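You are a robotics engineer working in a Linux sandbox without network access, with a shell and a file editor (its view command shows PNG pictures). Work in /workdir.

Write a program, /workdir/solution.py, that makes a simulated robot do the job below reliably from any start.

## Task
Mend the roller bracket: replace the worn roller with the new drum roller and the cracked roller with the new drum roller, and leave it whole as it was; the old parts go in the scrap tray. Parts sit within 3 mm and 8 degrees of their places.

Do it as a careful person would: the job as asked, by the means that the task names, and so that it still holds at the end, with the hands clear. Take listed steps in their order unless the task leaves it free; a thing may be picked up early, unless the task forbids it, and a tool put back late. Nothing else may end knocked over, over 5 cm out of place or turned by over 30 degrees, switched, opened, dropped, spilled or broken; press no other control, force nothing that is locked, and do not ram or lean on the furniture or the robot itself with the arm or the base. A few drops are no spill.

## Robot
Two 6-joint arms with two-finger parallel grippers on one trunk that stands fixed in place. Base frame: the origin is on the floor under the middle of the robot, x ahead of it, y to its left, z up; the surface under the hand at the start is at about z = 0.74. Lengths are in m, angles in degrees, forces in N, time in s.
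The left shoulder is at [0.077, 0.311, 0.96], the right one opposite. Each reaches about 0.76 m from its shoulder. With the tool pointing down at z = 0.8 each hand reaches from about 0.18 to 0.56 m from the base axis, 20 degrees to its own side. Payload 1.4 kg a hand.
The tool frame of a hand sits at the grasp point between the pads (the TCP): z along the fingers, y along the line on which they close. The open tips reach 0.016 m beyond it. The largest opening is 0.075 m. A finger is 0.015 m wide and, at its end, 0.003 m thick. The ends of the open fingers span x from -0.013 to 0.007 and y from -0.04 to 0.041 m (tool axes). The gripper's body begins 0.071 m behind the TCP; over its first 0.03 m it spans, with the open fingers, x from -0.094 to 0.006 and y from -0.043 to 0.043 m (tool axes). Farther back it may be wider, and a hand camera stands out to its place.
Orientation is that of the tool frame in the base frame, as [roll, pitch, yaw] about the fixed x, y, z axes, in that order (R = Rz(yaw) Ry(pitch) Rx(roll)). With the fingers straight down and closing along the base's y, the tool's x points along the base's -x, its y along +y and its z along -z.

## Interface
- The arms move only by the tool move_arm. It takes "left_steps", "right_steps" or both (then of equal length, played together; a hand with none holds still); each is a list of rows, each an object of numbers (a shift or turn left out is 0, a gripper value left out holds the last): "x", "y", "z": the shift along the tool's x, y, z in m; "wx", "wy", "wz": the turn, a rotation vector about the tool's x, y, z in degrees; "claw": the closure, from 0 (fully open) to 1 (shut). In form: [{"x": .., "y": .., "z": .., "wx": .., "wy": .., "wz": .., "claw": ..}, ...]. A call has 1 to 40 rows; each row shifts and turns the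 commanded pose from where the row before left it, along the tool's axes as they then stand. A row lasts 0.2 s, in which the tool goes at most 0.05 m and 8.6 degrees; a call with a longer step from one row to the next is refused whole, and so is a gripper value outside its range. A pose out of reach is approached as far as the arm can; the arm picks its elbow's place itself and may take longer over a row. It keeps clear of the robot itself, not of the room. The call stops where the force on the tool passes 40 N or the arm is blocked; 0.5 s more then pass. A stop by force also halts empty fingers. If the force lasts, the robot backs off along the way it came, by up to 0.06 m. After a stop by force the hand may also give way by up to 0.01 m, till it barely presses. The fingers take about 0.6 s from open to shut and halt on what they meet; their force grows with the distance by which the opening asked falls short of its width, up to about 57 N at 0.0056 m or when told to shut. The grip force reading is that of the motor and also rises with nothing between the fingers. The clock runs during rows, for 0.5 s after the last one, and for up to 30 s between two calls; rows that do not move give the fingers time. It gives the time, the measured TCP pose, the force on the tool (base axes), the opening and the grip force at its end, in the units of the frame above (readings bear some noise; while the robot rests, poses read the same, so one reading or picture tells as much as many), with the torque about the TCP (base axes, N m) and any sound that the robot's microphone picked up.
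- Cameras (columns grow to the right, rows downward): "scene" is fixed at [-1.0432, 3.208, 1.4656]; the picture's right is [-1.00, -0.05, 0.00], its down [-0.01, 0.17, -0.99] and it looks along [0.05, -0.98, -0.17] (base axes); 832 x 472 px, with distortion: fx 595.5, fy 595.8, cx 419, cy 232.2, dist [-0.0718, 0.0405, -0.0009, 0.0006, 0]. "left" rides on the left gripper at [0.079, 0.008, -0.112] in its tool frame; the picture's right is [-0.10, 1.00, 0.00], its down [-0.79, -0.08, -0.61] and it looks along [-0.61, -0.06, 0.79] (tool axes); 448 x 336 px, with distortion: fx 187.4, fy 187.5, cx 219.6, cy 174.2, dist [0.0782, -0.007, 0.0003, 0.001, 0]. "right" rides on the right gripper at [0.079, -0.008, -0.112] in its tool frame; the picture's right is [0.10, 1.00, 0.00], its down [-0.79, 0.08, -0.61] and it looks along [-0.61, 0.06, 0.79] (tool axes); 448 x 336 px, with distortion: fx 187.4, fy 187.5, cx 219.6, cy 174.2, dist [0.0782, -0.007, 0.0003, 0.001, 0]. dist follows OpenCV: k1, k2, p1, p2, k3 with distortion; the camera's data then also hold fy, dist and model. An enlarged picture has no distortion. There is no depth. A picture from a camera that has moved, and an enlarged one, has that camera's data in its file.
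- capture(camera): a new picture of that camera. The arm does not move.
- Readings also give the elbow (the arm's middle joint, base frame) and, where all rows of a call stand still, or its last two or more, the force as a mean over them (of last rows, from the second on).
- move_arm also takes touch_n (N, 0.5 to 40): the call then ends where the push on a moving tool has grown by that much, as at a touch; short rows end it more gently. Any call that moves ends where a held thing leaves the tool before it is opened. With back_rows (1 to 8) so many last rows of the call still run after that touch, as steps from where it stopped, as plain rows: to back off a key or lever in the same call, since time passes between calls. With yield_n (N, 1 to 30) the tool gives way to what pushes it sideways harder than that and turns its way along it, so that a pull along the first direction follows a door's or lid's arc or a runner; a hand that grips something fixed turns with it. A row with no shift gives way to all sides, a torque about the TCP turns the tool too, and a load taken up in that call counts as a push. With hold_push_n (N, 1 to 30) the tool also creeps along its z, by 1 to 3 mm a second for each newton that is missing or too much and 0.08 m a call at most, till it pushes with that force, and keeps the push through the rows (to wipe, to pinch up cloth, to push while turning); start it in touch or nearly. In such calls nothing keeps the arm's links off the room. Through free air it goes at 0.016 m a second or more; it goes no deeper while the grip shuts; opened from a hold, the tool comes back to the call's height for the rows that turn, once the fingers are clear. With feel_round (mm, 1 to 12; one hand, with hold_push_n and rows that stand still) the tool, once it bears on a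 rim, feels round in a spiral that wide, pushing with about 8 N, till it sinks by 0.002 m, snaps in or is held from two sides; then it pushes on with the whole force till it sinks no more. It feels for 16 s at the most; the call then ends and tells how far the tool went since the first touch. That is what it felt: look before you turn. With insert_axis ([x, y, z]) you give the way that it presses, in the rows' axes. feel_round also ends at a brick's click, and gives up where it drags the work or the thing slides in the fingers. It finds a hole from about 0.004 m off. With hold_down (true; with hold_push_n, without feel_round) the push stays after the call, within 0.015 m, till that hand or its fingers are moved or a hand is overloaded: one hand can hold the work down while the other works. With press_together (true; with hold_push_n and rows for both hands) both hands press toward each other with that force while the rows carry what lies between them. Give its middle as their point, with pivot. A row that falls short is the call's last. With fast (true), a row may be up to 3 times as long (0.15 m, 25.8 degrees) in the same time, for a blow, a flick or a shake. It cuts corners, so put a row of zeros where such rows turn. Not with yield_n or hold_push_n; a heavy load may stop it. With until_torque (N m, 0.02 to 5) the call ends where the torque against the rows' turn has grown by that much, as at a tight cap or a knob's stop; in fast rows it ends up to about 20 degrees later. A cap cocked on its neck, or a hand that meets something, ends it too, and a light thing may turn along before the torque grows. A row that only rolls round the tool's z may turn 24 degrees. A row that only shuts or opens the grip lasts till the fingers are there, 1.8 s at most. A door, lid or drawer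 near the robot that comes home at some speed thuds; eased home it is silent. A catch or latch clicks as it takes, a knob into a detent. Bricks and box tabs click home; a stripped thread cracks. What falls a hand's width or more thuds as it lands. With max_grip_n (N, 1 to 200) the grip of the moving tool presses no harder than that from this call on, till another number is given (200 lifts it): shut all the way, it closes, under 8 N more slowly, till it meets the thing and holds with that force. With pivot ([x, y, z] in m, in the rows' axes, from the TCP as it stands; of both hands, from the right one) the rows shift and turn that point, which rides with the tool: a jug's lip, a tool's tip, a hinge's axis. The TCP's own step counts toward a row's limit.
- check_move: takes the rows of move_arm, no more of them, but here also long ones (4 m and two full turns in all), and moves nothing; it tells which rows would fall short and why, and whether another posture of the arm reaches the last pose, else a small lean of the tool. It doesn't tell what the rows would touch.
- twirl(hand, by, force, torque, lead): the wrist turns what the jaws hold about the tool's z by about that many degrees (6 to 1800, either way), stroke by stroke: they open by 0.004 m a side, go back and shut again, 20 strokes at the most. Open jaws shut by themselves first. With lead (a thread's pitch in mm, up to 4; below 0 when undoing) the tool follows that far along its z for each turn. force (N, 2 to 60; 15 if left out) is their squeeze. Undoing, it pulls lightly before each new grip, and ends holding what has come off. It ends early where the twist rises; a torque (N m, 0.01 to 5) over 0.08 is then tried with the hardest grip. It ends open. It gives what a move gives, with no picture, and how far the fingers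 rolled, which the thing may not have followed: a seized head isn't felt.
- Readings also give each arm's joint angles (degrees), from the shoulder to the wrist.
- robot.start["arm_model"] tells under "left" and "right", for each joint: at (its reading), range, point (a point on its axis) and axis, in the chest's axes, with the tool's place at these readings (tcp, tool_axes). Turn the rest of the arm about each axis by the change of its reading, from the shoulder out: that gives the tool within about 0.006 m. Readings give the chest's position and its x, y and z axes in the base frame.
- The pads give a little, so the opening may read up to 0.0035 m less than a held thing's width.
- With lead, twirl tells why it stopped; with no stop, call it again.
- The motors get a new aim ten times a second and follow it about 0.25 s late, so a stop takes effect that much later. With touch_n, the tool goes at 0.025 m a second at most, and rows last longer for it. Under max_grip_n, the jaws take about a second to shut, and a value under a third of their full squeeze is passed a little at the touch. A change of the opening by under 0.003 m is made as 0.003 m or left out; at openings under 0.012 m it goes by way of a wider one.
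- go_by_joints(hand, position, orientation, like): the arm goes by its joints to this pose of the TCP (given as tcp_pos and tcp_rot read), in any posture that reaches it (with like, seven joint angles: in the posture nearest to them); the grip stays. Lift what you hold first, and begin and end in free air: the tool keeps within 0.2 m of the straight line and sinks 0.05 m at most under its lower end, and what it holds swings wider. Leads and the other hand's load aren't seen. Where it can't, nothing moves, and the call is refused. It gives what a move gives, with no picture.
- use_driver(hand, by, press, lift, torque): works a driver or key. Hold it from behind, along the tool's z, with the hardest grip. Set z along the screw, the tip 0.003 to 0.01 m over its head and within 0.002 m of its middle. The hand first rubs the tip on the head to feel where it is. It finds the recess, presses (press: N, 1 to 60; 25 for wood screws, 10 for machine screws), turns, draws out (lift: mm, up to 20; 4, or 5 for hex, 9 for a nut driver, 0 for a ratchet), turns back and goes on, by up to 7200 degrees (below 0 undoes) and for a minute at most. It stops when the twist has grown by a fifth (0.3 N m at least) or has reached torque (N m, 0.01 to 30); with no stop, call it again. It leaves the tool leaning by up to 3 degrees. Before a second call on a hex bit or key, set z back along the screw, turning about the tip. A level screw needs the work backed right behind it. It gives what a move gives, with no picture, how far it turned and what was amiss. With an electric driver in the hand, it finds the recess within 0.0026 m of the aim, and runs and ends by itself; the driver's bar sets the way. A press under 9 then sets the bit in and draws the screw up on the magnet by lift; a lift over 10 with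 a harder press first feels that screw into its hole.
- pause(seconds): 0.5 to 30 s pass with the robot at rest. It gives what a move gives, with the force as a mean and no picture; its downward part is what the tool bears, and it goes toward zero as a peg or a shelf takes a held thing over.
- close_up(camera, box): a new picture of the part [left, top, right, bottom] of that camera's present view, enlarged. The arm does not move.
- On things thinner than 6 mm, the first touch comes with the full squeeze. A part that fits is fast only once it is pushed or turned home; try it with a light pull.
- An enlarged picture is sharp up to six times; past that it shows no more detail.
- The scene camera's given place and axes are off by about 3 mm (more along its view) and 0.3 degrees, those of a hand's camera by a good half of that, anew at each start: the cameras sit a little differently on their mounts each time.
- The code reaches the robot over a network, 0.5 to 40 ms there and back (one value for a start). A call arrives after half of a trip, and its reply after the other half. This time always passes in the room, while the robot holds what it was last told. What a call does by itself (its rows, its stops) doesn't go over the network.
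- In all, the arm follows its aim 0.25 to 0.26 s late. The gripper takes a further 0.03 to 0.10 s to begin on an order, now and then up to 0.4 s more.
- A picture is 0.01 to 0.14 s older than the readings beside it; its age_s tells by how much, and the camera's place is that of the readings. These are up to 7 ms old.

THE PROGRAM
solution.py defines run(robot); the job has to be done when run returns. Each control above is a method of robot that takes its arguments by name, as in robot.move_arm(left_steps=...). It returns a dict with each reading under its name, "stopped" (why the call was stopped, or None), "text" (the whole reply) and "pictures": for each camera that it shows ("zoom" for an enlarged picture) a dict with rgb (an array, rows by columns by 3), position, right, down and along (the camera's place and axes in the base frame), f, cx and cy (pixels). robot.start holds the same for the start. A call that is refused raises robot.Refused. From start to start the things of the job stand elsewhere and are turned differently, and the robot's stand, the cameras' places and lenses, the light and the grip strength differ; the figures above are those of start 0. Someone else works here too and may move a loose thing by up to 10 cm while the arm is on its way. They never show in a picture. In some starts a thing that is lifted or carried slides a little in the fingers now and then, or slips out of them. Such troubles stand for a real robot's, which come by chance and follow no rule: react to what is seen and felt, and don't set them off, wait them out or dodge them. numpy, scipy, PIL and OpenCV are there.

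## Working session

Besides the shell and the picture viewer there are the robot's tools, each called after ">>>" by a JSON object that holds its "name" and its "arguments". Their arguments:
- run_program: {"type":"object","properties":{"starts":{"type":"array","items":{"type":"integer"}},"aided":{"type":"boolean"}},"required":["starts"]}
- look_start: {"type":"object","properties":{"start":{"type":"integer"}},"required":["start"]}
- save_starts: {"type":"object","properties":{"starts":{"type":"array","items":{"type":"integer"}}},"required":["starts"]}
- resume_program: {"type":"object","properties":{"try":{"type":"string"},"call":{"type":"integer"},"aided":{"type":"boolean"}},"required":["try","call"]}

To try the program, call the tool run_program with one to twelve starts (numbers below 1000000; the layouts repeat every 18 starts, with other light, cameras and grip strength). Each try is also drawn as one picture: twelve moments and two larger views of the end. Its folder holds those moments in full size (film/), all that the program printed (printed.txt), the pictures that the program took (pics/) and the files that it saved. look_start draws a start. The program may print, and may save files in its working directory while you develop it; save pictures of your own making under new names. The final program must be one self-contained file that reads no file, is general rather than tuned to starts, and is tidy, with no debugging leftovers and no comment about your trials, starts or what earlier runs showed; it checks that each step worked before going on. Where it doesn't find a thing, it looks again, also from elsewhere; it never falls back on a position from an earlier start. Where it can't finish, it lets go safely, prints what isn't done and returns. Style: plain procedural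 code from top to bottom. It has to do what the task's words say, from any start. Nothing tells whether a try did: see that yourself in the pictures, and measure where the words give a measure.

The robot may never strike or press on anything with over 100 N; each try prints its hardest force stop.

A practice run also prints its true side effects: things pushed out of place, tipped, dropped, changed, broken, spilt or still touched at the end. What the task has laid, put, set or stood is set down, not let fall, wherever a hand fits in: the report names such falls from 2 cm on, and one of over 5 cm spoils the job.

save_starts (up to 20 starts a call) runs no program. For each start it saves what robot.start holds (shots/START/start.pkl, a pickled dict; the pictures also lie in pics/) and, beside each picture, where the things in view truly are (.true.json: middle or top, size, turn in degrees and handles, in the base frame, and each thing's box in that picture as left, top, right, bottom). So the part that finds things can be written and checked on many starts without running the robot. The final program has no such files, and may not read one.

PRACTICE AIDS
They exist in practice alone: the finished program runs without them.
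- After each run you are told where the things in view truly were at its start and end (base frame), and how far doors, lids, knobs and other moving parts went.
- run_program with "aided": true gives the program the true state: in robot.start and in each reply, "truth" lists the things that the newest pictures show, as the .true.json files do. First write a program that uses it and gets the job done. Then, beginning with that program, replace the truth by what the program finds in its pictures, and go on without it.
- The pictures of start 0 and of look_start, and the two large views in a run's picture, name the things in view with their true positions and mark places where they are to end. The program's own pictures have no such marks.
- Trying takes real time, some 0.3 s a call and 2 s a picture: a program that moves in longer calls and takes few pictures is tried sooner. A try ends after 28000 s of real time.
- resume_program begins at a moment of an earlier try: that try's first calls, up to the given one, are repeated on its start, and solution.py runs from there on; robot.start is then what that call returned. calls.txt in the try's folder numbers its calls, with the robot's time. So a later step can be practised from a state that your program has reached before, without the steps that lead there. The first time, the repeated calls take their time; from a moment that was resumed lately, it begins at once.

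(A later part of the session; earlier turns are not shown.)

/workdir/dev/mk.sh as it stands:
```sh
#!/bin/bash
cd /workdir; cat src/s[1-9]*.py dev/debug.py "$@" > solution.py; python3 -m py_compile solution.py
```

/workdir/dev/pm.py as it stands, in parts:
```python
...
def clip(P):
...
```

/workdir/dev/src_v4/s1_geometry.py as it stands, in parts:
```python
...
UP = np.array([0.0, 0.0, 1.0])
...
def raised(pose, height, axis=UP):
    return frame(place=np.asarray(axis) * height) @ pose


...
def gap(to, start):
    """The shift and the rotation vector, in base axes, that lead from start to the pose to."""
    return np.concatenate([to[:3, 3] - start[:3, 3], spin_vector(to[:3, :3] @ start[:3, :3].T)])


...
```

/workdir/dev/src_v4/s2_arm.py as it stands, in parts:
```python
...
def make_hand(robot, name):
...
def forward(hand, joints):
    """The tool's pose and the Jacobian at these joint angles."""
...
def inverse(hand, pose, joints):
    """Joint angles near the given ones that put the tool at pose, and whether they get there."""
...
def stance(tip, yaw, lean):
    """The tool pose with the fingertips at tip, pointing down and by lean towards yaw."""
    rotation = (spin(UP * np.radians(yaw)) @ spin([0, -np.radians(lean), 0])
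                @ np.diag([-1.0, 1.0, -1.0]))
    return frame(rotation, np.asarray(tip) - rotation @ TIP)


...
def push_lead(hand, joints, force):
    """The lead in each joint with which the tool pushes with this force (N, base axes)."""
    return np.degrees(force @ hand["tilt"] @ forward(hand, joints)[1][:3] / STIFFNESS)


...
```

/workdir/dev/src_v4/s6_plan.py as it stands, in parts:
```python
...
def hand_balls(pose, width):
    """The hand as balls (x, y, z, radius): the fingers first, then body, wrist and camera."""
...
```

```bash
cd /workdir && cat dev/xr.py dev/x12.py; ls runs/030_start48/state*; awk '/^# advance clip aside call 2/{p=1} p{print; n++} n>34{exit}' runs/030_start48/printed.txt | tail -0; grep -n '^#' runs/030_start48/printed.txt | head -12; awk '/^# advance clip aside call 22[0-9]/{p=1} p{print; n++} n>24{exit}' runs/030_start48/printed.txt | cut -c1-170
```

```text
def resume(robot,path):
    world,tag=load_state(robot,path); P=world['parts']; part=P[tag[1]]; to=tag[2] if len(tag)>2 else None
    return world,P,part,to
def run(robot):
    world,P,part,to=resume(robot,'/workdir/runs/025_start40/state235.pkl')
    try:
        for p,t in ((P[3],'aside'),(P[4],'aside'),(P[5],'tray')): bring(world,p,t)
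    finally: print((' '*2600+'\n'))
runs/030_start48/state022.pkl
runs/030_start48/state070.pkl
runs/030_start48/state089.pkl
runs/030_start48/state115.pkl
runs/030_start48/state151.pkl
runs/030_start48/state189.pkl
runs/030_start48/state227.pkl
runs/030_start48/state241.pkl
runs/030_start48/state246.pkl
runs/030_start48/state255.pkl
runs/030_start48/state266.pkl
runs/030_start48/state271.pkl
runs/030_start48/state280.pkl
runs/030_start48/state283.pkl
runs/030_start48/state292.pkl
runs/030_start48/state295.pkl
runs/030_start48/state304.pkl
runs/030_start48/state307.pkl
runs/030_start48/state316.pkl
14:# advance clip aside call 22 real 89 cpu 24
57:# advance spacer aside call 70 real 408 cpu 29
78:# advance worn roller tray call 89 real 469 cpu 33
107:# advance new roller 0 call 115 real 589 cpu 37
148:# advance spacer 0 call 151 real 717 cpu 42
185:# advance clip 0 call 189 real 828 cpu 47
226:# advance clip aside call 227 real 984 cpu 51
242:# recover clip call 241 real 1040 cpu 53
248:# recover clip call 246 real 1087 cpu 53
257:# advance clip aside call 255 real 1112 cpu 57
271:# recover clip call 266 real 1158 cpu 59
278:# recover clip call 271 real 1259 cpu 59
# advance clip aside call 227 real 984 cpu 51
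  route right  lean 20
  228 l glide [280. 470. 970.] e=[ 0.9 -1.7 -1.4] r=0.1 F=[-3.5 -4.  -2.6]
  229 l jaws 68 -> 67.8 moved=[ 0.2 -1.2  0. ]
  230 l glide [371.5  86.7 849. ] e=[-2.6  0.2  0.5] r=0.2 F=[-4.   2.7  0.9]
    v231 bracket 0.71/708 d=[ 2.5 -2.2  1. ] r=[-0.2  0.2 -0.4]
  232 l glide [374.4  85.  822. ] e=[ 1.3 -0.3  1.9] r=0.4 F=[-0.8 -0.6  2.9]
    v233 bracket 0.70/678 d=[-0.4  1.4 -0.7] r=[-0.1  0.2  0.2]
  234 l settle 1 [ 1.5 -1.7  2.5] -> [ 1.1 -0.7  2.1] r=[ 0.4 -0.4  0.2] True
  235 l glide [374.3  86.5 774.5] e=[ 1.1  0.3 -1. ] r=0.3 F=[-0.5 -1.4  3.7]
    v236 bracket 0.59/450 d=[-1.3  0.  -0.3] r=[0.  0.2 0. ]
  238 l settle 2 [ 2.3  0.3 -1.2] -> [ 0.7  0.4 -1.3] r=[0.2 0.1 0.2] True
  239 l jaws 0 -> 48.4 moved=[-0.5 -0.2 -0.5]
    !! SHORT CALL 240 9 1.8 None ['stopped', 'text', 'time', 'left hand out of reach, approached as far as the arm can', "left joints allow a turn about the tool's z of",
    !! 240 ["left hand out of reach, approached as far as the arm can: row 6 (row 6: the arm would meet the robot's body; short by 0.021 m and 4.0 degrees)"] None
Trying again: the left arm did not get there: row 6 (row 6: the arm would meet the robot's body; short by 0.021 m and 4.0 degrees).
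# recover clip call 241 real 1040 cpu 53
  242 r jaws 75 -> 75.0 moved=[0.6 0.8 0.3]
  244 l jaws 48 -> 49.3 moved=[ 0.  -0.5  0.4]
    !! SHORT CALL 245 11 2.2 stopped in row 6 (left hand): the held thing left the tool; the commanded pose is now the measured one ['stopped', 'text', 'time', "left join
    !! 245 ['stopped in row 6 (left hand): the held thing left the tool; the commanded pose is now the measured one'] None
Trying again: the left arm did not get there: stopped in row 6 (left hand): the held thing left the tool; the commanded pose is now the measured one.
# recover clip call 246 real 1087 cpu 53
  247 r jaws 75 -> 75.0 moved=[-0.3 -0.4  0.1]
  249 l jaws 48 -> 47.9 moved=[0.4 0.5 0.1]
```

```bash
cd /workdir && grep -h -B3 -A1 ' bear ' runs/030_start4[469]/printed.txt runs/030_start50/printed.txt | grep ' bear ' | cut -c1-120 | head -90
```

```text
  36 r bear -32 d=[ -8.   -8.3 -10.6] L=[-3.6 -3.6 -2.3] R=[ 0.7  1.1 26.5] w=48.7
  45 l bear 10 d=[ 1.2 -0.5  0.8] L=[-1.8  1.1 -5.8] R=[ 0.6  0.7 27.2] w=25.7
  46 l bear 14 d=[ 1.6 -0.7  1.1] L=[ -2.1   0.7 -10.6] R=[-0.   0.7 28.7] w=25.7
  47 l bear 18 d=[ 2.1 -0.8  1.4] L=[ -1.8   0.6 -13.2] R=[-0.   0.3 28.5] w=25.6
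  48 l bear 21 d=[ 2.3 -1.1  1.7] L=[ -1.6  -0.2 -16.7] R=[ 0.4  1.  28.4] w=25.6
  49 l bear 21 d=[ 56.1 -30.7  93.7] L=[ 1.1 -0.6  1.9] R=[ 1.6  0.1 27. ] w=25.6
  51 r bear 0 d=[ 0.5 -0.8 -0.4] L=[-6.2  4.5 -2.5] R=[-2.2 -1.1  2.6] w=48.7
  231 l bear -6 d=[-0.7  0.9 -0.3] L=[-0.  -0.   3.8] R=[-0.1  0.9 -3.1] w=25.4
  232 l bear -10 d=[-1.2  1.4 -0.8] L=[ 0.9 -0.5  6.4] R=[-0.5  1.3 -3.3] w=25.4
  233 l bear -14 d=[-1.8  1.4 -1.1] L=[ 0.5 -0.3 10.5] R=[-0.   1.1 -3.7] w=25.4
  234 l bear -18 d=[-2.2  2.1 -1.8] L=[ 1.5 -0.7 16.1] R=[-0.2  1.2 -3.4] w=25.4
  235 l bear -21 d=[-3.2  2.3 -3. ] L=[ 1.3  0.1 18.7] R=[ 0.2  0.1 -2.9] w=25.4
  236 l bear 0 d=[-0.1  1.1 -1.2] L=[-0.8  0.4  0.6] R=[-0.3  1.3 -3.4] w=25.4
  250 l bear -30 d=[ -7.9   8.4 -10.7] L=[-0.5  1.4 26.4] R=[-0.1  0.8 -3. ] w=48.6
  259 r bear 10 d=[1.1 0.5 1. ] L=[-0.8  1.  27.9] R=[ 0.8  0.5 -6.4] w=25.4
  260 r bear 14 d=[1.1 1.2 1.4] L=[-1.4  1.4 28.7] R=[  1.6   0.1 -10.2] w=25.4
  261 r bear 18 d=[1.5 1.3 1.8] L=[-1.4  1.5 28.8] R=[  1.1  -0.1 -13.8] w=25.4
  262 r bear 22 d=[2.1 1.1 2.4] L=[-1.8  1.6 28.9] R=[  1.2   0.4 -17.4] w=25.4
  263 r bear 23 d=[57.6 21.5 78.1] L=[-0.4  0.9 26.6] R=[1.7 1.7 1.1] w=25.4
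  265 l bear 0 d=[-0.5 -0.5 -0.1] L=[-1.1  0.5  2.2] R=[-3.8 -1.1 -3.1] w=48.6
  485 r bear -6 d=[-0.7  0.1 -0.3] L=[ 0.1 -0.2  0. ] R=[ 1.  -0.4  4.1] w=25.6
  486 r bear -10 d=[-1.2 -0.2 -0.7] L=[ 0.3 -0.   0.2] R=[ 0.9 -0.1  6.6] w=25.6
  487 r bear -14 d=[-2.1 -0.8 -1.4] L=[ 0.  -0.3  0.1] R=[ 0.5 -0.  10.1] w=25.6
  488 r bear -18 d=[-2.7 -1.5 -2.3] L=[ 0.3  0.  -0.4] R=[ 2.1  0.5 15.3] w=25.6
  489 r bear -22 d=[-4.2 -2.  -3.8] L=[ 1.  -0.4  0.2] R=[ 1.2  1.  16.5] w=25.6
  490 r bear 0 d=[-0.1 -0.9 -1.3] L=[ 0.3 -0.   0.1] R=[0.4 0.2 2.2] w=25.6
  36 r bear -22 d=[ -7.6  -2.1 -10.3] L=[-3.2 -3.2 -1.9] R=[-0.2 -1.1 17.8] w=48.8
  45 l bear 10 d=[ 1.  -0.3  1.2] L=[ 0.  -0.6 -5.9] R=[-0.7 -1.1 19.2] w=25.8
  46 l bear 14 d=[ 1.5 -0.1  1.5] L=[-2.3 -0.2 -9.8] R=[-0.7 -1.9 19.7] w=25.8
  47 l bear 18 d=[ 2.2 -0.3  2. ] L=[ -2.4  -0.3 -13. ] R=[-1.3 -1.7 19.9] w=25.8
  48 l bear 21 d=[53.2  2.6 72.4] L=[ 0.3 -0.3 -1.1] R=[-0.8 -1.2 18.4] w=25.8
  50 r bear 0 d=[ 0.1  0.  -0.3] L=[-6.9 -0.3 -1.7] R=[-2.6 -2.3  0.7] w=48.8
  297 l bear -6 d=[-0.7 -0.1 -0.5] L=[0.5 0.1 4.3] R=[-3.6  3.6 -3.1] w=25.6
  298 l bear -10 d=[-1.1 -0.3 -1. ] L=[-1.3  0.3  5.9] R=[-3.3  3.7 -3.1] w=25.6
  299 l bear -14 d=[-1.8 -0.4 -1.2] L=[-0.2  0.  10.2] R=[-3.4  3.4 -3.1] w=25.6
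  300 l bear -18 d=[-2.8 -0.4 -1.9] L=[-1.1  0.3 14.3] R=[-3.2  3.7 -2.7] w=25.6
  301 l bear -21 d=[-3.6 -0.6 -3.1] L=[-1.7 -0.1 21.4] R=[-3.   4.5 -2.4] w=25.6
  302 l bear 0 d=[-0.3  0.3 -1.2] L=[-3.3 -0.6  0.2] R=[-3.2  3.5 -2.9] w=25.6
  317 l bear -32 d=[-10.2   2.5  -8.1] L=[ 3.2  0.6 23.7] R=[-3.3  3.7 -3.2] w=48.4
  326 r bear 10 d=[ 3.1 -0.8  2.8] L=[ 2.1  0.4 25.6] R=[-0.1  0.7 -6. ] w=25.6
  327 r bear 14 d=[ 4.1 -1.   4. ] L=[ 1.8  1.1 26.4] R=[ 3.4  3.9 -8.7] w=25.6
  328 r bear 15 d=[ 4.  -0.6  4.4] L=[ 2.3  1.3 27.3] R=[  4.    4.6 -10.3] w=25.6
  329 r bear 15 d=[ 3.9 -0.6  4.4] L=[ 1.7  1.7 24.7] R=[ 1.2  2.  -9.4] w=25.6
  330 r bear 15 d=[ 39.7  32.8 107.6] L=[ 1.7  1.1 25.7] R=[-1.1 -0.8  1.3] w=25.6
  332 l bear 0 d=[ 0.4  0.  -0.2] L=[0.  0.3 1.4] R=[-7.9 -8.8 -3.1] w=48.4
  543 l bear -6 d=[-0.4  0.6 -0.6] L=[ 1.3 -0.8  4.4] R=[-2.8  3.5 -2.9] w=25.6
  544 l bear -10 d=[-0.9  1.4 -1. ] L=[ 2.4 -1.4  8. ] R=[-3.   3.5 -3.2] w=25.6
  545 l bear -14 d=[-1.3  1.6 -1.5] L=[ 1.  -0.8 10.9] R=[-2.9  3.4 -3. ] w=25.6
  546 l bear -18 d=[-2.1  2.  -2.1] L=[ 0.9 -0.8 14.4] R=[-3.2  3.6 -2.8] w=25.6
  547 l bear -20 d=[-2.8  2.  -3.2] L=[-0.2 -0.7 16.2] R=[-3.2  3.7 -3.3] w=25.6
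  548 l bear 0 d=[-0.5  0.4 -1.2] L=[-1.6  0.6  1.8] R=[-2.7  3.5 -2.9] w=25.6
  40 r bear -28 d=[-10.7  -2.2 -13.7] L=[-3.3 -3.4 -2.4] R=[ 0.7 -0.2 23.1] w=46.7
  49 l bear 10 d=[ 1.1 -0.3  2. ] L=[ 0.3  0.2 -5.2] R=[ 0.1 -1.1 24.2] w=25.4
  50 l bear 14 d=[1.5 0.2 2.7] L=[ 0.5  0.3 -8.8] R=[-0.3 -0.4 24.6] w=25.4
  51 l bear 18 d=[ 2.  -0.4  3.2] L=[  0.7   0.2 -11.6] R=[-0.3 -0.9 24.7] w=25.4
  52 l bear 22 d=[ 2.4 -0.1  3.6] L=[ -1.4   0.4 -15.1] R=[-0.5 -0.5 24.4] w=25.4
  53 l bear 23 d=[ 2.5 -0.6  4. ] L=[  0.5   0.  -16.2] R=[ 0.  -0.5 24.5] w=25.4
  54 l bear 23 d=[ 2.6 -0.1  3.9] L=[ -3.7   0.  -16.4] R=[ 0.2 -0.4 21.9] w=25.4
  55 l bear 23 d=[ 65.8 -14.1  89.5] L=[-0.8 -0.7  2.2] R=[-0.4 -0.4 23.2] w=25.4
  57 r bear 0 d=[ 0.  -0.1 -0. ] L=[-4.4  1.  -1.9] R=[-0.6 -0.5  2.3] w=46.7
  280 l bear -6 d=[-0.6  0.5 -0.9] L=[-0.1  0.1  4. ] R=[-2.1  3.2 -3.2] w=25.4
  281 l bear -10 d=[-1.5  0.5 -1.6] L=[-0.3  0.2  6.1] R=[-2.3  3.1 -2.9] w=25.4
  282 l bear -14 d=[-2.2  0.8 -1.9] L=[0.3 0.  8.2] R=[-2.2  2.7 -2.8] w=25.4
  283 l bear -18 d=[-3.   1.1 -2.9] L=[ 1.1 -0.2 12.2] R=[-2.5  2.9 -3.2] w=25.4
  284 l bear -22 d=[-4.1  1.4 -4. ] L=[ 0.6 -0.6 16.4] R=[-2.3  3.  -3. ] w=25.4
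  285 l bear -22 d=[-3.7  1.5 -4.7] L=[-0.9  0.4 21.2] R=[-1.5  2.2 -3.9] w=25.4
  286 l bear 0 d=[-0.3  0.2 -1.2] L=[-0.6  0.8  0.5] R=[-2.3  2.9 -3.1] w=25.4
  300 l bear -32 d=[-10.2   4.2 -11.6] L=[ 2.8 -2.4 22.6] R=[-2.4  3.1 -2.8] w=48.7
  312 r bear 10 d=[ 1.5 -0.3  2.2] L=[ 0.7 -0.3 25.1] R=[-0.7 -1.1 -5.8] w=25.5
  313 r bear 14 d=[ 2.  -0.2  3.6] L=[ 0.8 -1.  25.3] R=[ 1.1  0.6 -8.9] w=25.5
  314 r bear 18 d=[ 2.8 -0.2  4.6] L=[ 0.5 -0.3 25.5] R=[  3.    1.3 -11.6] w=25.5
  315 r bear 20 d=[ 2.9 -0.3  4.9] L=[ 0.8 -1.  24.7] R=[  2.6   0.5 -12.9] w=25.5
  316 r bear 20 d=[ 2.9 -0.3  4.8] L=[ 1.7 -1.9 24.3] R=[  1.2  -0.5 -13.2] w=25.5
  317 r bear 20 d=[ 46.8  31.3 105.1] L=[ 0.4 -2.5 23.7] R=[-2.  -1.3  1.7] w=25.5
  319 l bear 0 d=[-0.4 -0.1 -0.1] L=[-0.1  0.3  1. ] R=[-7.4 -5.7 -2.5] w=48.7
  556 r bear -6 d=[-1.  -0.2 -1.7] L=[-0.4 -0.   0. ] R=[-2.6 -0.7  3.9] w=25.3
  557 r bear -10 d=[-1.7 -0.2 -2.8] L=[-0.1 -0.1 -0.2] R=[-1.8  0.2  5.1] w=25.3
  558 r bear -14 d=[-2.4 -0.7 -4.2] L=[-0.1  0.1 -0.2] R=[-2.3  0.4  9.3] w=25.3
  559 r bear -18 d=[-3.6 -0.4 -5.4] L=[-0.2  0.  -0. ] R=[-1.   0.6 12.6] w=25.3
  560 r bear -19 d=[-4.1 -0.8 -5.8] L=[0.1 0.  1.1] R=[-2.7 -0.8 14.2] w=25.3
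  561 r bear -19 d=[-4.3 -0.8 -6. ] L=[0.2 0.1 0. ] R=[-3.1 -1.4 14.1] w=25.3
  562 r bear -19 d=[-4.  -0.5 -6.8] L=[-0.4  0.  -1.4] R=[-2.7 -0.4 14.6] w=25.3
  563 r bear 0 d=[-0.1  0.2 -1. ] L=[-0.1  0.1 -0.1] R=[-0.9  0.7  0.6] w=25.3
  31 r bear -27 d=[-6.3 -5.2 -8.9] L=[-3.5 -3.  -2.3] R=[ 1.8  2.6 22.4] w=48.8
  40 l bear 10 d=[ 1.2 -0.8  1.4] L=[-1.   0.5 -6.5] R=[ 0.5  1.8 23.2] w=25.6
  41 l bear 14 d=[ 1.7 -0.6  1.8] L=[ -2.    0.7 -10.8] R=[ 0.1  1.8 23.8] w=25.6
  42 l bear 18 d=[ 1.9 -0.4  2.6] L=[ -0.6   0.3 -13.3] R=[ 0.3  1.5 23.9] w=25.6
  43 l bear 21 d=[ 2.2 -1.   2.8] L=[  2.2  -1.  -16.1] R=[ 0.7  2.3 24. ] w=25.6
  44 l bear 21 d=[ 57.3 -13.3  92.4] L=[ 0.5 -0.3  1.8] R=[ 1.2  2.2 23.2] w=25.6
  46 r bear 0 d=[ 0.4  0.  -0.2] L=[-7.   1.1 -1.6] R=[-1.7 -1.   1.9] w=48.8
```

```bash
cd /workdir && cat > dev/x13.py <<'E'
def run(robot):
    import re
    H={n:make_hand(robot,n) for n in('left','right')}
    first=True
    for n,spot,z,cases in (('left',(0.341,0.094),0.775,[(h,l) for h in(-20,-40,-60,-80) for l in (20,30,40)]),('left',(0.375,0.085),0.775,[(-20,40),(-40,40),(-60,40)]),
        ('right',(0.341,0.094),0.775,[(40,35),(60,35)]),('left',(0.352,0.142),0.805,[(0,20),(-30,20),(-60,20)]),('right',(0.352,-0.034),0.805,[(15,20),(45,20)]),('right',(0.335,-0.071),0.805,[(10,20),(40,20)]),('left',(0.33,0.3),0.805,[(0,20)])):
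        h=H[n]
        for heading,lean in cases:
            pose=stance((*spot,z),heading,lean); reach=pose[:2,3]-h['points'][0,:2]
            j,ok=inverse(h,pose,np.array([-np.degrees(np.arctan2(reach[1],reach[0])),35,95,35,90,0]))
            F=np.arange(0,62,2.)
            poses=[raised(pose,0.1)]+[forward(h,np.clip(j+push_lead(h,j,-f*UP),h['range'][:,0]+.3,h['range'][:,1]-.3))[0] for f in F]
            rows=[]; aim=h['pose']
            for p in poses:
                own=gap(p,aim).reshape(2,3)@aim[:3,:3]; rows.append(dict(zip(("x","y","z","wx","wy","wz"),map(float,[*own[0],*np.degrees(own[1])])))); aim=p
            try: r=robot.check_move(**{n+'_steps':rows})
            except robot.Refused as e: print(n,heading,lean,'refused',e); continue
            if first: print({k:v for k,v in r.items() if k!='pictures'}); first=False
            m=re.search(r'row (\d+)',r['text'])
            if m:
                i=int(m.group(1))-1; b=hand_balls(poses[i],0.05); k=np.argmin(b[:,0]-b[:,3])
                print(n,spot,heading,lean,ok,'F',F[i-1] if i else None,'x-r',round((b[k,0]-b[k,3])*1000),'ball',k,b[k,:3]*1000,'tcp',poses[i][:3,3]*1000,j+push_lead(h,j,-F[i-1]*UP),r['text'][m.start():m.start()+110].split('(')[-1][:70])
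            else: print(n,spot,heading,lean,ok,r['text'][:100])
E
dev/mk.sh dev/x13.py
```

```text
(no output)
```

>>> {"name": "run_program", "arguments": {"starts": [47], "aided": true}}

```text
start 47: the program ran to its end; ended at 1 s after 25 calls; force stops 0; side effects: none; picture: runs/031_start47/film.png
truly, at the start (base frame, m): roller bracket middle [0.356, 0.092, 0.777], turned -99.0 degrees; drum roller middle [0.447, 0.356, 0.761], turned -92.0 degrees; brass spacer middle [0.389, 0.213, 0.798], turned -99.0 degrees; idler pulley middle [0.341, 0.094, 0.778], turned -99.0 degrees; brass spacer middle [0.341, 0.094, 0.798], turned -99.0 degrees; drum roller middle [0.541, 0.353, 0.761], turned -92.0 degrees; brass spacer middle [0.352, -0.034, 0.798], turned -99.0 degrees; roller clip middle [0.393, 0.213, 0.807], turned -99.0 degrees; roller clip middle [0.344, 0.093, 0.807], turned -99.0 degrees; roller clip middle [0.355, -0.035, 0.807], turned -99.0 degrees; worn roller middle [0.389, 0.213, 0.778], turned -99.0 degrees; cracked roller middle [0.352, -0.034, 0.778], turned -99.0 degrees; scrap top [0.492, -0.223, 0.744], turned -83.0 degrees; scrap tray middle [0.492, -0.223, 0.755], turned -83.0 degrees; spares tray middle [0.494, 0.355, 0.746], turned -92.0 degrees; cone tray middle [0.385, -0.165, 0.581], turned -90.0 degrees
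truly, at the end (base frame, m): roller bracket middle [0.356, 0.092, 0.777], turned -99.0 degrees; drum roller middle [0.447, 0.356, 0.761], turned -92.0 degrees; brass spacer middle [0.389, 0.213, 0.798], turned -99.0 degrees; idler pulley middle [0.341, 0.094, 0.778], turned -99.0 degrees; brass spacer middle [0.341, 0.094, 0.798], turned -99.0 degrees; drum roller middle [0.541, 0.353, 0.761], turned -92.0 degrees; brass spacer middle [0.352, -0.034, 0.798], turned -99.0 degrees; roller clip middle [0.393, 0.213, 0.807], turned -99.0 degrees; roller clip middle [0.344, 0.093, 0.807], turned -99.0 degrees; roller clip middle [0.355, -0.035, 0.807], turned -99.0 degrees; worn roller middle [0.389, 0.213, 0.778], turned -99.0 degrees; cracked roller middle [0.352, -0.034, 0.778], turned -99.0 degrees; scrap top [0.492, -0.223, 0.744], turned -83.0 degrees; scrap tray middle [0.492, -0.223, 0.755], turned -83.0 degrees; spares tray middle [0.494, 0.355, 0.746], turned -92.0 degrees; cone tray middle [0.385, -0.165, 0.581], turned -90.0 degrees
F 42.0 x-r 149 ball 13 [181.2 277.1 854.1] tcp [205.2 198.2 730.7] [ 32.5  27.9 141.1  18.6  81.1 -24.3] row 23: the arm would meet the robot's body; short by 0.004 m and 
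left (0.341, 0.094) -60 40 True F 32.0 x-r 139 ball 13 [170.7 284.8 830.5] tcp [213.5 188.6 725.8] [ 29.5  23.1 149.5   4.1  76.5 -24.3] row 18: the arm would meet the robot's body; s
left (0.341, 0.094) -80 20 True every row is in reach
left (0.341, 0.094) -80 30 True F 52.0 x-r 164 ball 6 [185.  190.1 761.3] tcp [199.3 212.3 726.7] [ 30.   32.7 137.5  26.4  77.1 -45.9] row 28: the arm would meet the robot's body; short by 0.006 m and 1.0 
left (0.341, 0.094) -80 40 True F 44.0 x-r 166 ball 6 [186.9 190.9 759. ] tcp [201.7 209.5 722.5] [ 25.4  29.1 143.5  17.7  71.9 -47.1] row 24: the arm would meet the robot's body; short by 0.007 m and 2.0 
left (0.375, 0.085) -20 40 True F 20.0 x-r 140 ball 13 [171.8 182.4 819.6] tcp [285.7 144.6 732.1] [ 38.   25.2 141.6  -3.3  99.5  14. ] row 12: the arm would 
left (0.375, 0.085) -40 40 True F 28.0 x-r 139 ball 13 [170.5 240.3 826. ] tcp [247.6 172.  719. ] [ 32.8  26.8 144.2   0.9  86.5  -5.5] row 16: the arm would meet the robot's
left (0.375, 0.085) -60 40 True F 44.0 x-r 138 ball 13 [170.3 293.3 836.6] tcp [191.4 212.4 713.9] [ 27.9  32.2 143.4  14.6  78.  -25.7] row 24: the arm would meet the robot's body; short by 0.006 m and 1.0 
right (0.341, 0.094) 40 35 True F 28.0 x-r 141 ball 13 [172.8 -82.2 809.2] tcp [251.7 -27.  696.2] [ 56.7  46.9 110.1  20.   97.2  13.8] row 16: the arm would meet the robot's
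right (0.341, 0.094) 60 35 True F 52.0 x-r 135 ball 13 [ 167.2 -171.4  824. ] tcp [ 175.5 -139.7  679.2] [ 53.6  54.3 116.3  32.9  88.   -5.2] row 28: the arm would meet the robot's body; short by 0.013 m and 3.0 
left (0.352, 0.142) 0 20 True every row is in reach
left (0.352, 0.142) -30 20 True every row is in reach
left (0.352, 0.142) -60 20 True every row is in reach
right (0.352, -0.034) 15 20 True F 48.0 x-r 137 ball 13 [ 169.2 -123.5  864.9] tcp [ 240.9 -130.5  735.1] [ 43.5  40.3 116.2  37.2  97.5  27.1] row 26: the arm would meet the robot's body; short by 0.008 m and 2.0 
right (0.352, -0.034) 45 20 True every row is in reach
right (0.335, -0.071) 10 20 True every row is in reach
right (0.335, -0.071) 40 20 True every row is in reach
left (0.33, 0.3) 0 20 True F 54.0 x-r 86 ball 13 [118.5 300.  911.2] tcp [179.1 300.  775.7] [  0.   12.6 149.6  29.1  90.    0. ] row 29: the arm would meet the robot's body; short by 0.003 m and 1.0
```

```bash
cd /workdir && head -9 runs/031_start47/printed.txt | cut -c1-700
```

```text
{'stopped': None, 'text': "left hand would fall short: row 19, 20, 21, 22, 23, 24, 25, 26, 27, 28, 29, 30, 31, 32 (row 19: the arm would meet the robot's body; short by 0.005 m and 1.0 degrees; no clear posture reaches the last pose from here; it does with the tool turned by [6.0, 14.0, 2.0] degrees about the base axes)", 'left hand would fall short': "row 19, 20, 21, 22, 23, 24, 25, 26, 27, 28, 29, 30, 31, 32 (row 19: the arm would meet the robot's body; short by 0.005 m and 1.0 degrees; no clear posture reaches the last pose from here; it does with the tool turned by [6.0, 14.0, 2.0] degrees about the base axes)", 'truth': [{'name': 'roller bracket', 'centre': [0.356, 0.092, 0.777], 'size'
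left (0.341, 0.094) -20 20 True F 34.0 x-r 142 ball 13 [173.7 173.9 859.6] tcp [257.1 153.6 738.5] [ 37.1  30.7 129.1  22.   94.9  16.1] row 19: the arm would meet the robot's body; short
left (0.341, 0.094) -20 30 True F 16.0 x-r 142 ball 13 [174.1 169.3 846.5] tcp [285.4 132.5 755.4] [ 38.9  21.3 137.8   5.9  98.1  16.5] row 10: the ar
left (0.341, 0.094) -20 40 True F 10.0 x-r 138 ball 13 [170.  169.5 822.2] tcp [296.9 124.4 759.8] [ 41.   17.4 147.3 -12.1 102.1  16.4] row 7
left (0.341, 0.094) -40 20 True F 52.0 x-r 138 ball 13 [169.7 229.5 863.5] tcp [211.2 189.6 726.7] [ 36.   34.7 132.5  25.6  88.9  -3.7] row 28: the arm would meet the robot's body; short by 0.004 m and 1.0 
left (0.341, 0.094) -40 30 True F 28.0 x-r 139 ball 13 [170.7 229.6 850.6] tcp [243.9 165.7 738.4] [ 35.6  23.6 140.9  10.1  88.3  -3.8] row 16: the arm would meet the robot's
left (0.341, 0.094) -40 40 True F 18.0 x-r 138 ball 13 [169.6 230.7 824.3] tcp [262.9 151.4 740.5] [ 35.1  18.7 150.2  -9.   87.4  -3.7] row 11: the arm wo
left (0.341, 0.094) -60 20 True F 60.0 x-r 161 ball 13 [192.9 264.  859. ] tcp [197.2 203.2 723.6] [ 35.   37.1 132.7  28.4  83.8 -23.6] row 32: the arm would meet the robot's body; short by 0.003 m and 1.0 
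left (0.341, 0.094) -60 30 True F 42.0 x-r 149 ball 13 [181.2 277.1 854.1] tcp [205.2 198.2 730.7] [ 32.5  27.9 141.1  18.6  81.1 -24.3] row 23: the arm would meet the robot's body; short by 0.004 m and 
```

```bash
cd /workdir && grep -B14 -A3 'fingers missed' runs/030_start44/printed.txt | cut -c1-150; grep -B12 -A1 'fingers missed' runs/030_start49/printed.txt | cut -c1-150; echo; echo final settles; grep -h -B1 ' jaws 0 ' runs/030_*/printed.txt runs/025_*/printed.txt | grep settle | grep False | cut -c1-130
```

```text
  421 r glide [ 429.8 -167.3  835.4] e=[ 0.  -0.1 -0.5] r=0.1 F=[-0.8  0.  -4. ]
    v422 bracket 0.75/377 d=[0.7 0.3 0.8] r=[-0.2 -0.  -0.5]
    v422 onshaft 0.59 d=[-0.3 -0.   0.9] r=[ 0.2 -0.2  0. ]
# advance clip 1 call 422 real 2369 cpu 76
  route right  lean 20
  423 r jaws 46 -> 46.8 moved=[-0.5 -1.1 -0.5]
  424 r glide [ 337.4 -216.8  784. ] e=[-2.   0.7  0.2] r=0.4 F=[ 4.6  2.9 -1.2]
    v425 loose 0.80/139 d=[ 0.  -0.4  0.9] r=[ 0.   0.  -0.1]
  426 r glide [ 337.5 -217.2  757. ] e=[-1.4 -1.   0. ] r=0.2 F=[0.6 0.9 3.4]
    v427 loose 0.73/138 d=[-0.2 -0.4 -1.2] r=[0.1 0.1 0.3]
  428 r glide [ 337.2 -217.6  741.5] e=[-3.7 -0.6 -0.2] r=0.5 F=[-0.2  0.6  6.2]
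    v429 loose 0.70/140 d=[-0.6  0.7  0. ] r=[-0.   0.2  0.3]
  434 r settle 5 [-3.2 -1.3 -0.7] -> [7.5 2.1 2.8] r=[ 0.3 -1.1 -0.2] False
  435 r jaws 0 -> 0.0 moved=[-0.1  0.3  0.1]
Trying again: the fingers missed the clip.
# recover clip call 435 real 2394 cpu 77
  436 l jaws 75 -> 75.0 moved=[ 0.5 -0.3 -0.1]
  438 r jaws 46 -> 45.6 moved=[0.  0.1 0. ]
  route right  lean 35
  91 l glide [280. 470. 970.] e=[-3.1  1.6 -0.2] r=0.7 F=[ 0.2 -0.8 -2.7]
  92 r jaws 75 -> 74.8 moved=[0.8 0.5 0.8]
  93 r glide [440.9 207.4 849. ] e=[-3.6  7.3 -1.1] r=0.7 F=[-2.8 -3.3 -0.2]
    v94 bracket 0.65/267 d=[5.  9.9 1.1] r=[ 0.1  0.  -0.9]
  95 r glide [447.9 217.  822. ] e=[ 3.4 -2.4 10.9] r=0.9 F=[ 6.1  7.  -0.5]
    v96 bracket 0.65/259 d=[ 6.1 -1.7  1.5] r=[ 0.1 -0.3 -0.4]
  104 r settle 8 [-2.9 -0.5  9.3] -> [-2.6 -4.2 -9.5] r=[ 0.8 -0.4 -0.3] False
  105 r glide [454.4 215.1 769.5] e=[ 4.1  0.9 17.2] r=1.9 F=[-3.6 -4.6  4.4]
    v106 bracket 0.58/251 d=[-12.5   3.8   0.4] r=[-1.   0.5 -0.2]
  111 r settle 5 [16.  -3.3 18.7] -> [ 2.5  4.3 18. ] r=[ 3.9 -1.   1.3] False
  112 r jaws 0 -> 16.9 moved=[-4.3  8.4  5.4]
Trying again: the fingers missed the worn roller.
# recover worn roller call 112 real 657 cpu 35

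final settles
  434 r settle 5 [-3.2 -1.3 -0.7] -> [7.5 2.1 2.8] r=[ 0.3 -1.1 -0.2] False
  103 r settle 5 [-0.2 -1.8 -7.4] -> [ 3.5  1.9 -3.7] r=[-1.8  0.5 -0.3] False
  218 l settle 5 [-3.3  1.8 -0. ] -> [-2.9  2.1 -0. ] r=[0.  0.7 0.4] False
  133 l settle 5 [ 4.  -2.7  1.7] -> [ 3.3 -2.2  0.7] r=[-0.4 -0.5  0.2] False
  207 l settle 5 [ 0.9 -2.6  1.3] -> [ 0.3 -3.   1.3] r=[-0.4  0.1 -0.2] False
  250 l settle 5 [-2.4 -0.3 -0.1] -> [-1.6 -0.6  0.1] r=[ 0.3  0.3 -0.6] False
  358 l settle 5 [ 1.9 -1.   3.5] -> [ 0.4 -1.8  1.3] r=[ 0.3 -0.2  0.3] False
  442 l settle 5 [-3.1 -0.3 -6.3] -> [-1.1 -0.6 -1.7] r=[0.6 0.  0. ] False
  485 l settle 5 [-1.4  3.   1.6] -> [-0.8  3.   1.4] r=[ 0.7  0.3 -0. ] False
  36 r settle 5 [ 1.5 -2.1 -1.4] -> [-0.1  0.1 -0.4] r=[ 0.1 -0.1  0.5] False
  164 l settle 5 [ 0.6 -2.   0.5] -> [ 0.9 -1.4  0.9] r=[0.1 0.1 0. ] False
  111 r settle 5 [16.  -3.3 18.7] -> [ 2.5  4.3 18. ] r=[ 3.9 -1.   1.3] False
  142 r settle 5 [9.3 4.6 3.2] -> [-4.2 -1.5 -2.6] r=[-0.3 -0.2 -0.2] False
  214 l settle 5 [ 0.6 -2.   1. ] -> [ 0.9 -2.2  0.8] r=[-0.3  0.  -0.3] False
  413 r settle 5 [-1.5  1.6  0.5] -> [-1.1  1.   0.7] r=[ 0.2  0.1 -0.4] False
  447 r settle 5 [-2.  -1.  -0.7] -> [-1.6 -1.  -0.2] r=[-0.1  0.3  0.3] False
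```

```bash
cd /workdir && awk '/^# advance new roller 0/{p=1} /^# advance spacer 0/{p=0} p{print}' runs/030_start46/printed.txt | grep -v 'jaws\|v[0-9]* bracket' | sed -n '12,62p' | cut -c1-150
```

```text
    v136 held 0.63/180 d=[ 1.9 -2.8  1.1] r=[ 0.3 -0.1 -0. ]
  137 l glide [489.4 321.3 850.6] e=[ 0.9 -5.   3.8] r=1.1 F=[-0.1  0.5  2.1]
    v139 held 0.64/179 d=[ 0.1  0.3 -0.6] r=[ 0.2  0.1 -0. ]
    offset [ 0.7 -4.3 84. ] axis [ 0.4 -4.3 84.3] tip [42.8 -0.6 53. ] true [([0.493, 0.317, 0.863], 2)] 
  141 l glide [490.2 319.7 829.2] e=[ 3.  -2.3  5.4] r=1.6 F=[1.1 1.2 3. ]
    v142 held 0.61/180 d=[-0.3 -0.2  0. ] r=[ 0.2  0.3 -0. ]
    offset [ 3.6 -2.8 64.4] axis [ 0.3 -3.1 66.9] tip [19.  -1.3 53. ] true [([0.495, 0.318, 0.843], 1)] 
  150 l settle 7 [ 3.6 -2.8  6.4] -> [-0.  -0.6  0.7] r=[-0.7  0.2  0.1] True
  151 l glide [489.9 319.7 817.1] e=[-0.6 -1.1  1.2] r=0.7 F=[-2.   0.   1.5]
  152 l glide [489.9 319.7 812.3] e=[ 1.3 -1.   3.8] r=0.8 F=[-0.5  0.8  1.7]
  153 l glide [489.9 319.7 810.1] e=[ 1.4 -1.5  4. ] r=0.7 F=[0.2 1.  2.3]
  154 l glide [489.9 319.7 808.1] e=[ 0.3 -1.1  1.9] r=0.6 F=[-1.9  1.5  2.1]
  155 l glide [489.9 319.7 804. ] e=[ 0.7 -0.9  5.6] r=0.6 F=[0.5 0.1 3. ]
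    v157 held 0.63/181 d=[-0.1 -0.2 -0.1] r=[ 0.3  0.3 -0. ]
    offset [ 1.4 -0.8 39.9] axis [ 0.1 -1.  40.9] tip [-16.   -2.6  53. ] true [([0.493, 0.32, 0.818], 1)] W
  159 l PUSH [491.  319.6 808.1] e=[ 0.2 -2.5  1.4] r=0.8 F=[-1.2  2.6  0.8]
  160 l glide [491.  319.6 803.5] e=[ 0.4 -0.6  5.9] r=0.4 F=[ 1.5 -0.1  4.3]
  161 l glide [491.  319.6 803.4] e=[ 0.4 -0.7  5.9] r=0.4 F=[-1.7 -0.2  3.5]
    v163 held 0.62/182 d=[ 1.   0.4 -0.8] r=[ 0.2  0.4 -0. ]
    offset [ 1.8 -0.5 39.8] axis [ 0.1 -0.7 41.1] tip [-15.7  -2.5  53. ] true [([0.493, 0.32, 0.818], 0)] W
  165 l PUSH [491.7 319.1 807.8] e=[-0.5 -1.8  1.4] r=0.7 F=[-2.4  3.   2.1]
  166 l glide [491.7 319.1 803.2] e=[-1.1 -0.   5.5] r=0.3 F=[-0.7  1.   3.6]
  167 l glide [491.7 319.1 802.7] e=[-0.7 -0.   5.8] r=0.2 F=[-1.   1.3  4.3]
    v169 held 0.62/182 d=[ 1.8  0.2 -1.4] r=[ 0.2  0.4 -0. ]
    offset [ 1.4 -0.2 39.4] axis [ 0.  -0.4 40.5] tip [-16.5  -2.2  53. ] true [([0.493, 0.32, 0.818], 0)] W
  171 l PUSH [491.4 319.1 807.5] e=[-0.4 -1.4  0.3] r=0.5 F=[-3.2  2.9  2.2]
  172 l glide [491.4 319.1 801.8] e=[-0.4  0.4  3.8] r=0.3 F=[-0.3 -0.1  2.3]
  173 l glide [491.4 319.1 799.6] e=[-0.3 -0.1  3.3] r=0.3 F=[0.2 0.2 2.6]
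  174 l glide [491.4 319.1 796.9] e=[-0.5  0.2  4.1] r=0.2 F=[-0.6  0.8  2.2]
    v176 held 0.62/181 d=[ 1.7  0.  -1.2] r=[ 0.2  0.4 -0. ]
    offset [ 1.5 -0.1 31.5] axis [ 0.  -0.2 32.6] tip [-26.7  -3.2  53. ] true [([0.493, 0.32, 0.81], 0)] W
  178 l PUSH [490.9 319.1 799.6] e=[-0.7 -1.3 -6.4] r=0.5 F=[-0.8  2.6  2. ]
  179 l glide [490.9 319.1 787.3] e=[-0.1  0.3  3.1] r=0.2 F=[-1.1  0.4  1.4]
  180 l glide [490.9 319.1 784.4] e=[-0.1 -0.2  3.9] r=0.2 F=[0.  0.6 2.3]
  181 l glide [490.9 319.1 782.3] e=[0.  0.2 3. ] r=0.3 F=[0.5 0.6 3.1]
  182 l glide [490.9 319.1 779.3] e=[-0.1  0.3  3.5] r=0.4 F=[-0.2  1.2  3.5]
  183 l glide [490.9 319.1 776.8] e=[-0.1  0.1  3. ] r=0.1 F=[0.  0.7 2.4]
  184 l glide [490.9 319.1 773.8] e=[-0.4  0.   3.6] r=0.2 F=[-0.1  0.4  2.3]
  185 l glide [490.9 319.1 771.4] e=[-0.1  0.1  3. ] r=0.2 F=[0.9 0.6 2.5]
  186 l glide [490.9 319.1 768.4] e=[ 0.1 -0.1  3.1] r=0.3 F=[-0.8  1.1  2.2]
  187 l glide [490.9 319.1 765.5] e=[-0.2 -0.1  3.4] r=0.4 F=[0.3 0.3 2. ]
  188 l glide [490.9 319.1 762.9] e=[-0.1 -0.1  5.8] r=0.4 F=[0.8 1.2 7.6]
    v190 held 0.57/180 d=[ 1.4  0.5 -1. ] r=[ 0.1  0.2 -0. ]
    offset [ 1.5 -0.2 -0.5] axis [ 0.  -0.4  0.6] tip [-68.3  -8.2  53. ] true [([0.493, 0.32, 0.778], 0)] W
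  193 l glide [491.1 318.8 842.5] e=[2.3 1.1 5. ] r=0.5 F=[ 0.2  0.5 -3.1]
    v194 onshaft 0.67 d=[ 0.4 -0.  -0.2] r=[ 0.  -0.6 -0. ]
```

```bash
cd /workdir && awk '/^# advance clip 1/{p=1} /^# recover/{p=0} p{print}' runs/030_start49/printed.txt | grep 'offset\|PUSH\|settle' | cut -c1-150; echo; grep -h ' W$' runs/030_start4[4689]/printed.txt runs/030_start50/printed.txt runs/025*/printed.txt | awk '{print}' | grep -v '0.778\]\|0.798\]' | cut -c1-130 | head -50
```

```text
  468 r settle 1 [2.  3.4 0.1] -> [ 0.1  0.7 -0.2] r=[-0.6  0.1  0.4] True
  472 r settle 2 [1.5 1.7 0.1] -> [-0.   0.4 -0. ] r=[-0.4  0.2  0.2] True
    offset [  3.9 -16.4  35.5] axis [  8.8 -13.1  31. ] tip [30.2  1.2 11. ] true [([0.462, -0.055, 0.844], 1)] 
    offset [ 2.7  1.9 19.1] axis [-0.1  0.1 21.5] tip [11.8  8.2 11. ] true [([0.461, -0.037, 0.827], 2)] 
  487 r settle 5 [2.7 1.9 3.1] -> [-0.4 -0.1  1.1] r=[ 0.5 -0.7  0.4] True
    offset [1.3 0.9 8. ] axis [ 0.  -0.   9.3] tip [-1.8 -1.3 11. ] true [([0.459, -0.038, 0.816], 0)] W
  493 r PUSH [451.4 -21.8 811.4] e=[-0.2 -2.3  1.8] r=0.8 F=[-4.2 -3.8  3.1]
    offset [-1.8 -1.1 11. ] axis [-0.   0.1  9.4] tip [-1.7 -1.1 11. ] true [([0.459, -0.038, 0.816], 0)] W
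  499 r PUSH [452.1 -23.3 811.3] e=[-0.2 -1.4  2.3] r=0.7 F=[-3.1 -1.8  3.4]
    offset [-1.7 -1.2 11.1] axis [ 0.  -0.   9.5] tip [-1.6 -1.1 11. ] true [([0.459, -0.038, 0.816], 0)] W
  505 r PUSH [452.1 -22.9 811.5] e=[ 0.3 -1.8  2.1] r=0.9 F=[-6.1 -2.7  1.4]
    offset [-1.9 -1.1 11.1] axis [-0.1  0.1  9.4] tip [-1.8 -1.1 11. ] true [([0.459, -0.037, 0.816], 0)] W
  511 r PUSH [452.7 -23.7 811.6] e=[ 1.  -1.8  2.8] r=0.8 F=[-6.4 -3.6  1.7]
    offset [-1.7 -1.1 11. ] axis [-0.1  0.1  9.5] tip [-1.7 -1.  11. ] true [([0.46, -0.037, 0.816], 0)] W
  517 r PUSH [452.8 -23.7 811.6] e=[ 2.1 -1.7  3.4] r=0.6 F=[-5.6 -3.4  3.7]
    offset [-1.5 -1.  10.9] axis [ 0.  -0.   9.6] tip [-1.5 -1.1 11. ] true [([0.46, -0.037, 0.816], 0)] W
  523 r PUSH [453.  -23.8 811.7] e=[ 1.6 -1.   2.9] r=0.5 F=[-9.9 -7.8  2.8]
    offset [-1.6 -1.3 11.2] axis [ 0.1 -0.1  9.6] tip [-1.4 -1.1 11. ] true [([0.46, -0.037, 0.816], 0)] W
    offset [-1.9 -2.9 38.5] axis [ 0.8 -1.1 36. ] tip [27.6 17.2 11. ] true [([0.46, -0.039, 0.843], 0)] 
    offset [ 0.9 -1.1 19.7] axis [ 0.8 -1.2 19.8] tip [10.6  5.5 11. ] true [([0.462, -0.037, 0.825], 1)] 
  542 r settle 1 [ 0.9 -1.1  3.7] -> [ 0.1 -0.4  2.9] r=[ 0.4 -0.3 -0.1] True
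    offset [-0.7 -1.7 11.6] axis [ 0.6 -0.8 10.5] tip [-0.  -1.2 11. ] true [([0.461, -0.038, 0.817], 1)] W
  548 r PUSH [452.9 -24.7 812.3] e=[-3.7  2.9  1.2] r=0.9 F=[-2.9 -4.7  0.4]
    offset [-1.4 -1.2  2.6] axis [ 0.1 -0.2  1.2] tip [-10.4  -7.4  11. ] true [([0.46, -0.038, 0.808], 1)] W

    offset [ 0.7 -0.  39.8] axis [ 0.1  0.2 40.2] tip [-15.8   8.3  53. ] true [([0.437, 0.085, 0.818], 0)] W
    offset [ 1.2 -0.6  0.4] axis [0.1 0.1 1.4] tip [-10.1   7.2  11. ] true [([0.441, 0.084, 0.808], 0)] W
    offset [ 0.6 -0.7 14.5] axis [-0.  -0.  14.9] tip [-68.3  73.7  53. ] true [([0.43, -0.168, 0.792], 2)] W
    offset [0.6 0.9 1. ] axis [-0.2  0.4  1.7] tip [-11.6  -6.   11. ] true [([0.433, -0.168, 0.809], 2)] W
    offset [ 1.4 -0.8 39.9] axis [ 0.1 -1.  40.9] tip [-16.   -2.6  53. ] true [([0.493, 0.32, 0.818], 1)] W
    offset [ 1.8 -0.5 39.8] axis [ 0.1 -0.7 41.1] tip [-15.7  -2.5  53. ] true [([0.493, 0.32, 0.818], 0)] W
    offset [ 1.4 -0.2 39.4] axis [ 0.  -0.4 40.5] tip [-16.5  -2.2  53. ] true [([0.493, 0.32, 0.818], 0)] W
    offset [ 1.5 -0.1 31.5] axis [ 0.  -0.2 32.6] tip [-26.7  -3.2  53. ] true [([0.493, 0.32, 0.81], 0)] W
    offset [ 1.2 -0.3  8.5] axis [ 0.2 -0.5  9.4] tip [-1.8 -1.1 11. ] true [([0.497, 0.319, 0.816], 0)] W
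    offset [-1.7 -0.9 10.9] axis [ 0.1 -0.4  9.3] tip [-1.8 -1.  11. ] true [([0.497, 0.32, 0.816], 1)] W
    offset [-1.5 -0.7 11.2] axis [ 0.1 -0.3  9.9] tip [-1.2 -0.7 11. ] true [([0.497, 0.32, 0.816], 1)] W
    offset [-0.6 -0.3 11.9] axis [ 0.  -0.1 11.3] tip [ 0.4  0.  11. ] true [([0.498, 0.32, 0.817], 0)] W
    offset [-1.1  0.   2.7] axis [-0.1  0.3  1.8] tip [-10.9  -2.8  11. ] true [([0.497, 0.32, 0.808], 1)] W
    offset [0.3 0.  8.5] axis [0.2 0.2 8.7] tip [-2.   2.1 11. ] true [([0.455, 0.073, 0.816], 0)] W
    offset [-2.3  1.5  3.8] axis [-0.3 -0.3  1.6] tip [-8.8  7.3 11. ] true [([0.455, 0.072, 0.808], 0)] W
    offset [ 1.  -0.7  1. ] axis [0.1 0.1 1.9] tip [-9.3  7.4 11. ] true [([0.422, 0.204, 0.809], 2)] W
    offset [1.1 0.4 8.7] axis [0.4 0.8 9.3] tip [-1.5  1.8 11. ] true [([0.442, 0.212, 0.816], 0)] W
    offset [-1.   0.9 10.9] axis [0.2 0.3 9.8] tip [-1.2  1.  11. ] true [([0.442, 0.211, 0.816], 0)] W
    offset [-2.   1.1  3.4] axis [0.  0.  1.6] tip [-10.9   5.9  11. ] true [([0.442, 0.211, 0.809], 2)] W
    offset [1.3 0.9 8. ] axis [ 0.  -0.   9.3] tip [-1.8 -1.3 11. ] true [([0.459, -0.038, 0.816], 0)] W
    offset [-1.8 -1.1 11. ] axis [-0.   0.1  9.4] tip [-1.7 -1.1 11. ] true [([0.459, -0.038, 0.816], 0)] W
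    offset [-1.7 -1.2 11.1] axis [ 0.  -0.   9.5] tip [-1.6 -1.1 11. ] true [([0.459, -0.038, 0.816], 0)] W
    offset [-1.9 -1.1 11.1] axis [-0.1  0.1  9.4] tip [-1.8 -1.1 11. ] true [([0.459, -0.037, 0.816], 0)] W
    offset [-1.7 -1.1 11. ] axis [-0.1  0.1  9.5] tip [-1.7 -1.  11. ] true [([0.46, -0.037, 0.816], 0)] W
    offset [-1.5 -1.  10.9] axis [ 0.  -0.   9.6] tip [-1.5 -1.1 11. ] true [([0.46, -0.037, 0.816], 0)] W
    offset [-1.6 -1.3 11.2] axis [ 0.1 -0.1  9.6] tip [-1.4 -1.1 11. ] true [([0.46, -0.037, 0.816], 0)] W
    offset [-0.7 -1.7 11.6] axis [ 0.6 -0.8 10.5] tip [-0.  -1.2 11. ] true [([0.461, -0.038, 0.817], 1)] W
    offset [-1.4 -1.2  2.6] axis [ 0.1 -0.2  1.2] tip [-10.4  -7.4  11. ] true [([0.46, -0.038, 0.808], 1)] W
    offset [ 1.1 -0.4  0.8] axis [0.1 0.1 1.6] tip [-10.5   6.   11. ] true [([0.494, 0.2, 0.808], 1)] W
    offset [1.3 1.  5. ] axis [-0.   0.   6.3] tip [-12.6  -9.2  19. ] true [([0.498, -0.051, 0.804], 0)] W
    offset [0.3 0.8 1. ] axis [-0.3  0.4  1.6] tip [-10.2  -6.5  11. ] true [([0.501, -0.05, 0.808], 1)] W
    offset [ 0.9 -1.   0.8] axis [-0.  -0.   1.8] tip [-8.7  8.7 11. ] true [([0.388, 0.203, 0.809], 2)] W
    offset [ 1.4  0.5 40.4] axis [ 0.   0.5 41.1] tip [-24.9   1.5  53. ] true [([0.579, 0.044, 0.818], 1)] W
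    offset [ 1.7  0.4 10.3] axis [ 0.1 -0.2 10.9] tip [-0.1 -0.3 11. ] true [([0.583, 0.046, 0.817], 1)] W
    offset [-2.1  0.7 10.6] axis [-0.5  1.3 10. ] tip [-3.2  0.3 11. ] true [([0.582, 0.047, 0.816], 1)] W
    offset [-2.9 -0.9  2.7] axis [-0.1  0.2  1.6] tip [-24.4  -9.2  11. ] true [([0.582, 0.046, 0.808], 1)] W
    offset [-0.2  0.1  1.6] axis [0.  0.1 1.5] tip [-11.    2.2  11. ] true [([0.479, 0.133, 0.808], 1)] W
    offset [ 0.4  0.2 41.8] axis [ 0.3  0.3 41.9] tip [-9.1 11.7 53. ] true [([0.335, -0.071, 0.818], 1)] W
    offset [0.9 0.8 0.4] axis [ 0.3 -0.2  1.2] tip [ -6.8 -10.9  11. ] true [([0.337, -0.073, 0.808], 1)] W
    offset [ 0.2 -1.2 40.2] axis [-0.5 -0.9 40.8] tip [-15.5   7.4  53. ] true [([0.491, 0.161, 0.818], 1)] W
    offset [ 1.2 -0.   7.8] axis [0.4 0.6 8.6] tip [-2.   2.4 11. ] true [([0.496, 0.162, 0.816], 1)] W
    offset [-2.1  1.6  3.7] axis [0.  0.1 1.7] tip [-9.6  7.3 11. ] true [([0.496, 0.161, 0.809], 1)] W
    offset [0.4 0.3 1.9] axis [-0.   0.   2.2] tip [-18.1  -9.8  19. ] true [([0.475, -0.088, 0.8], 0)] W
    offset [0.8 0.8 0.7] axis [-0.2  0.3  1.5] tip [-11.1  -4.9  11. ] true [([0.478, -0.088, 0.808], 1)] W
```

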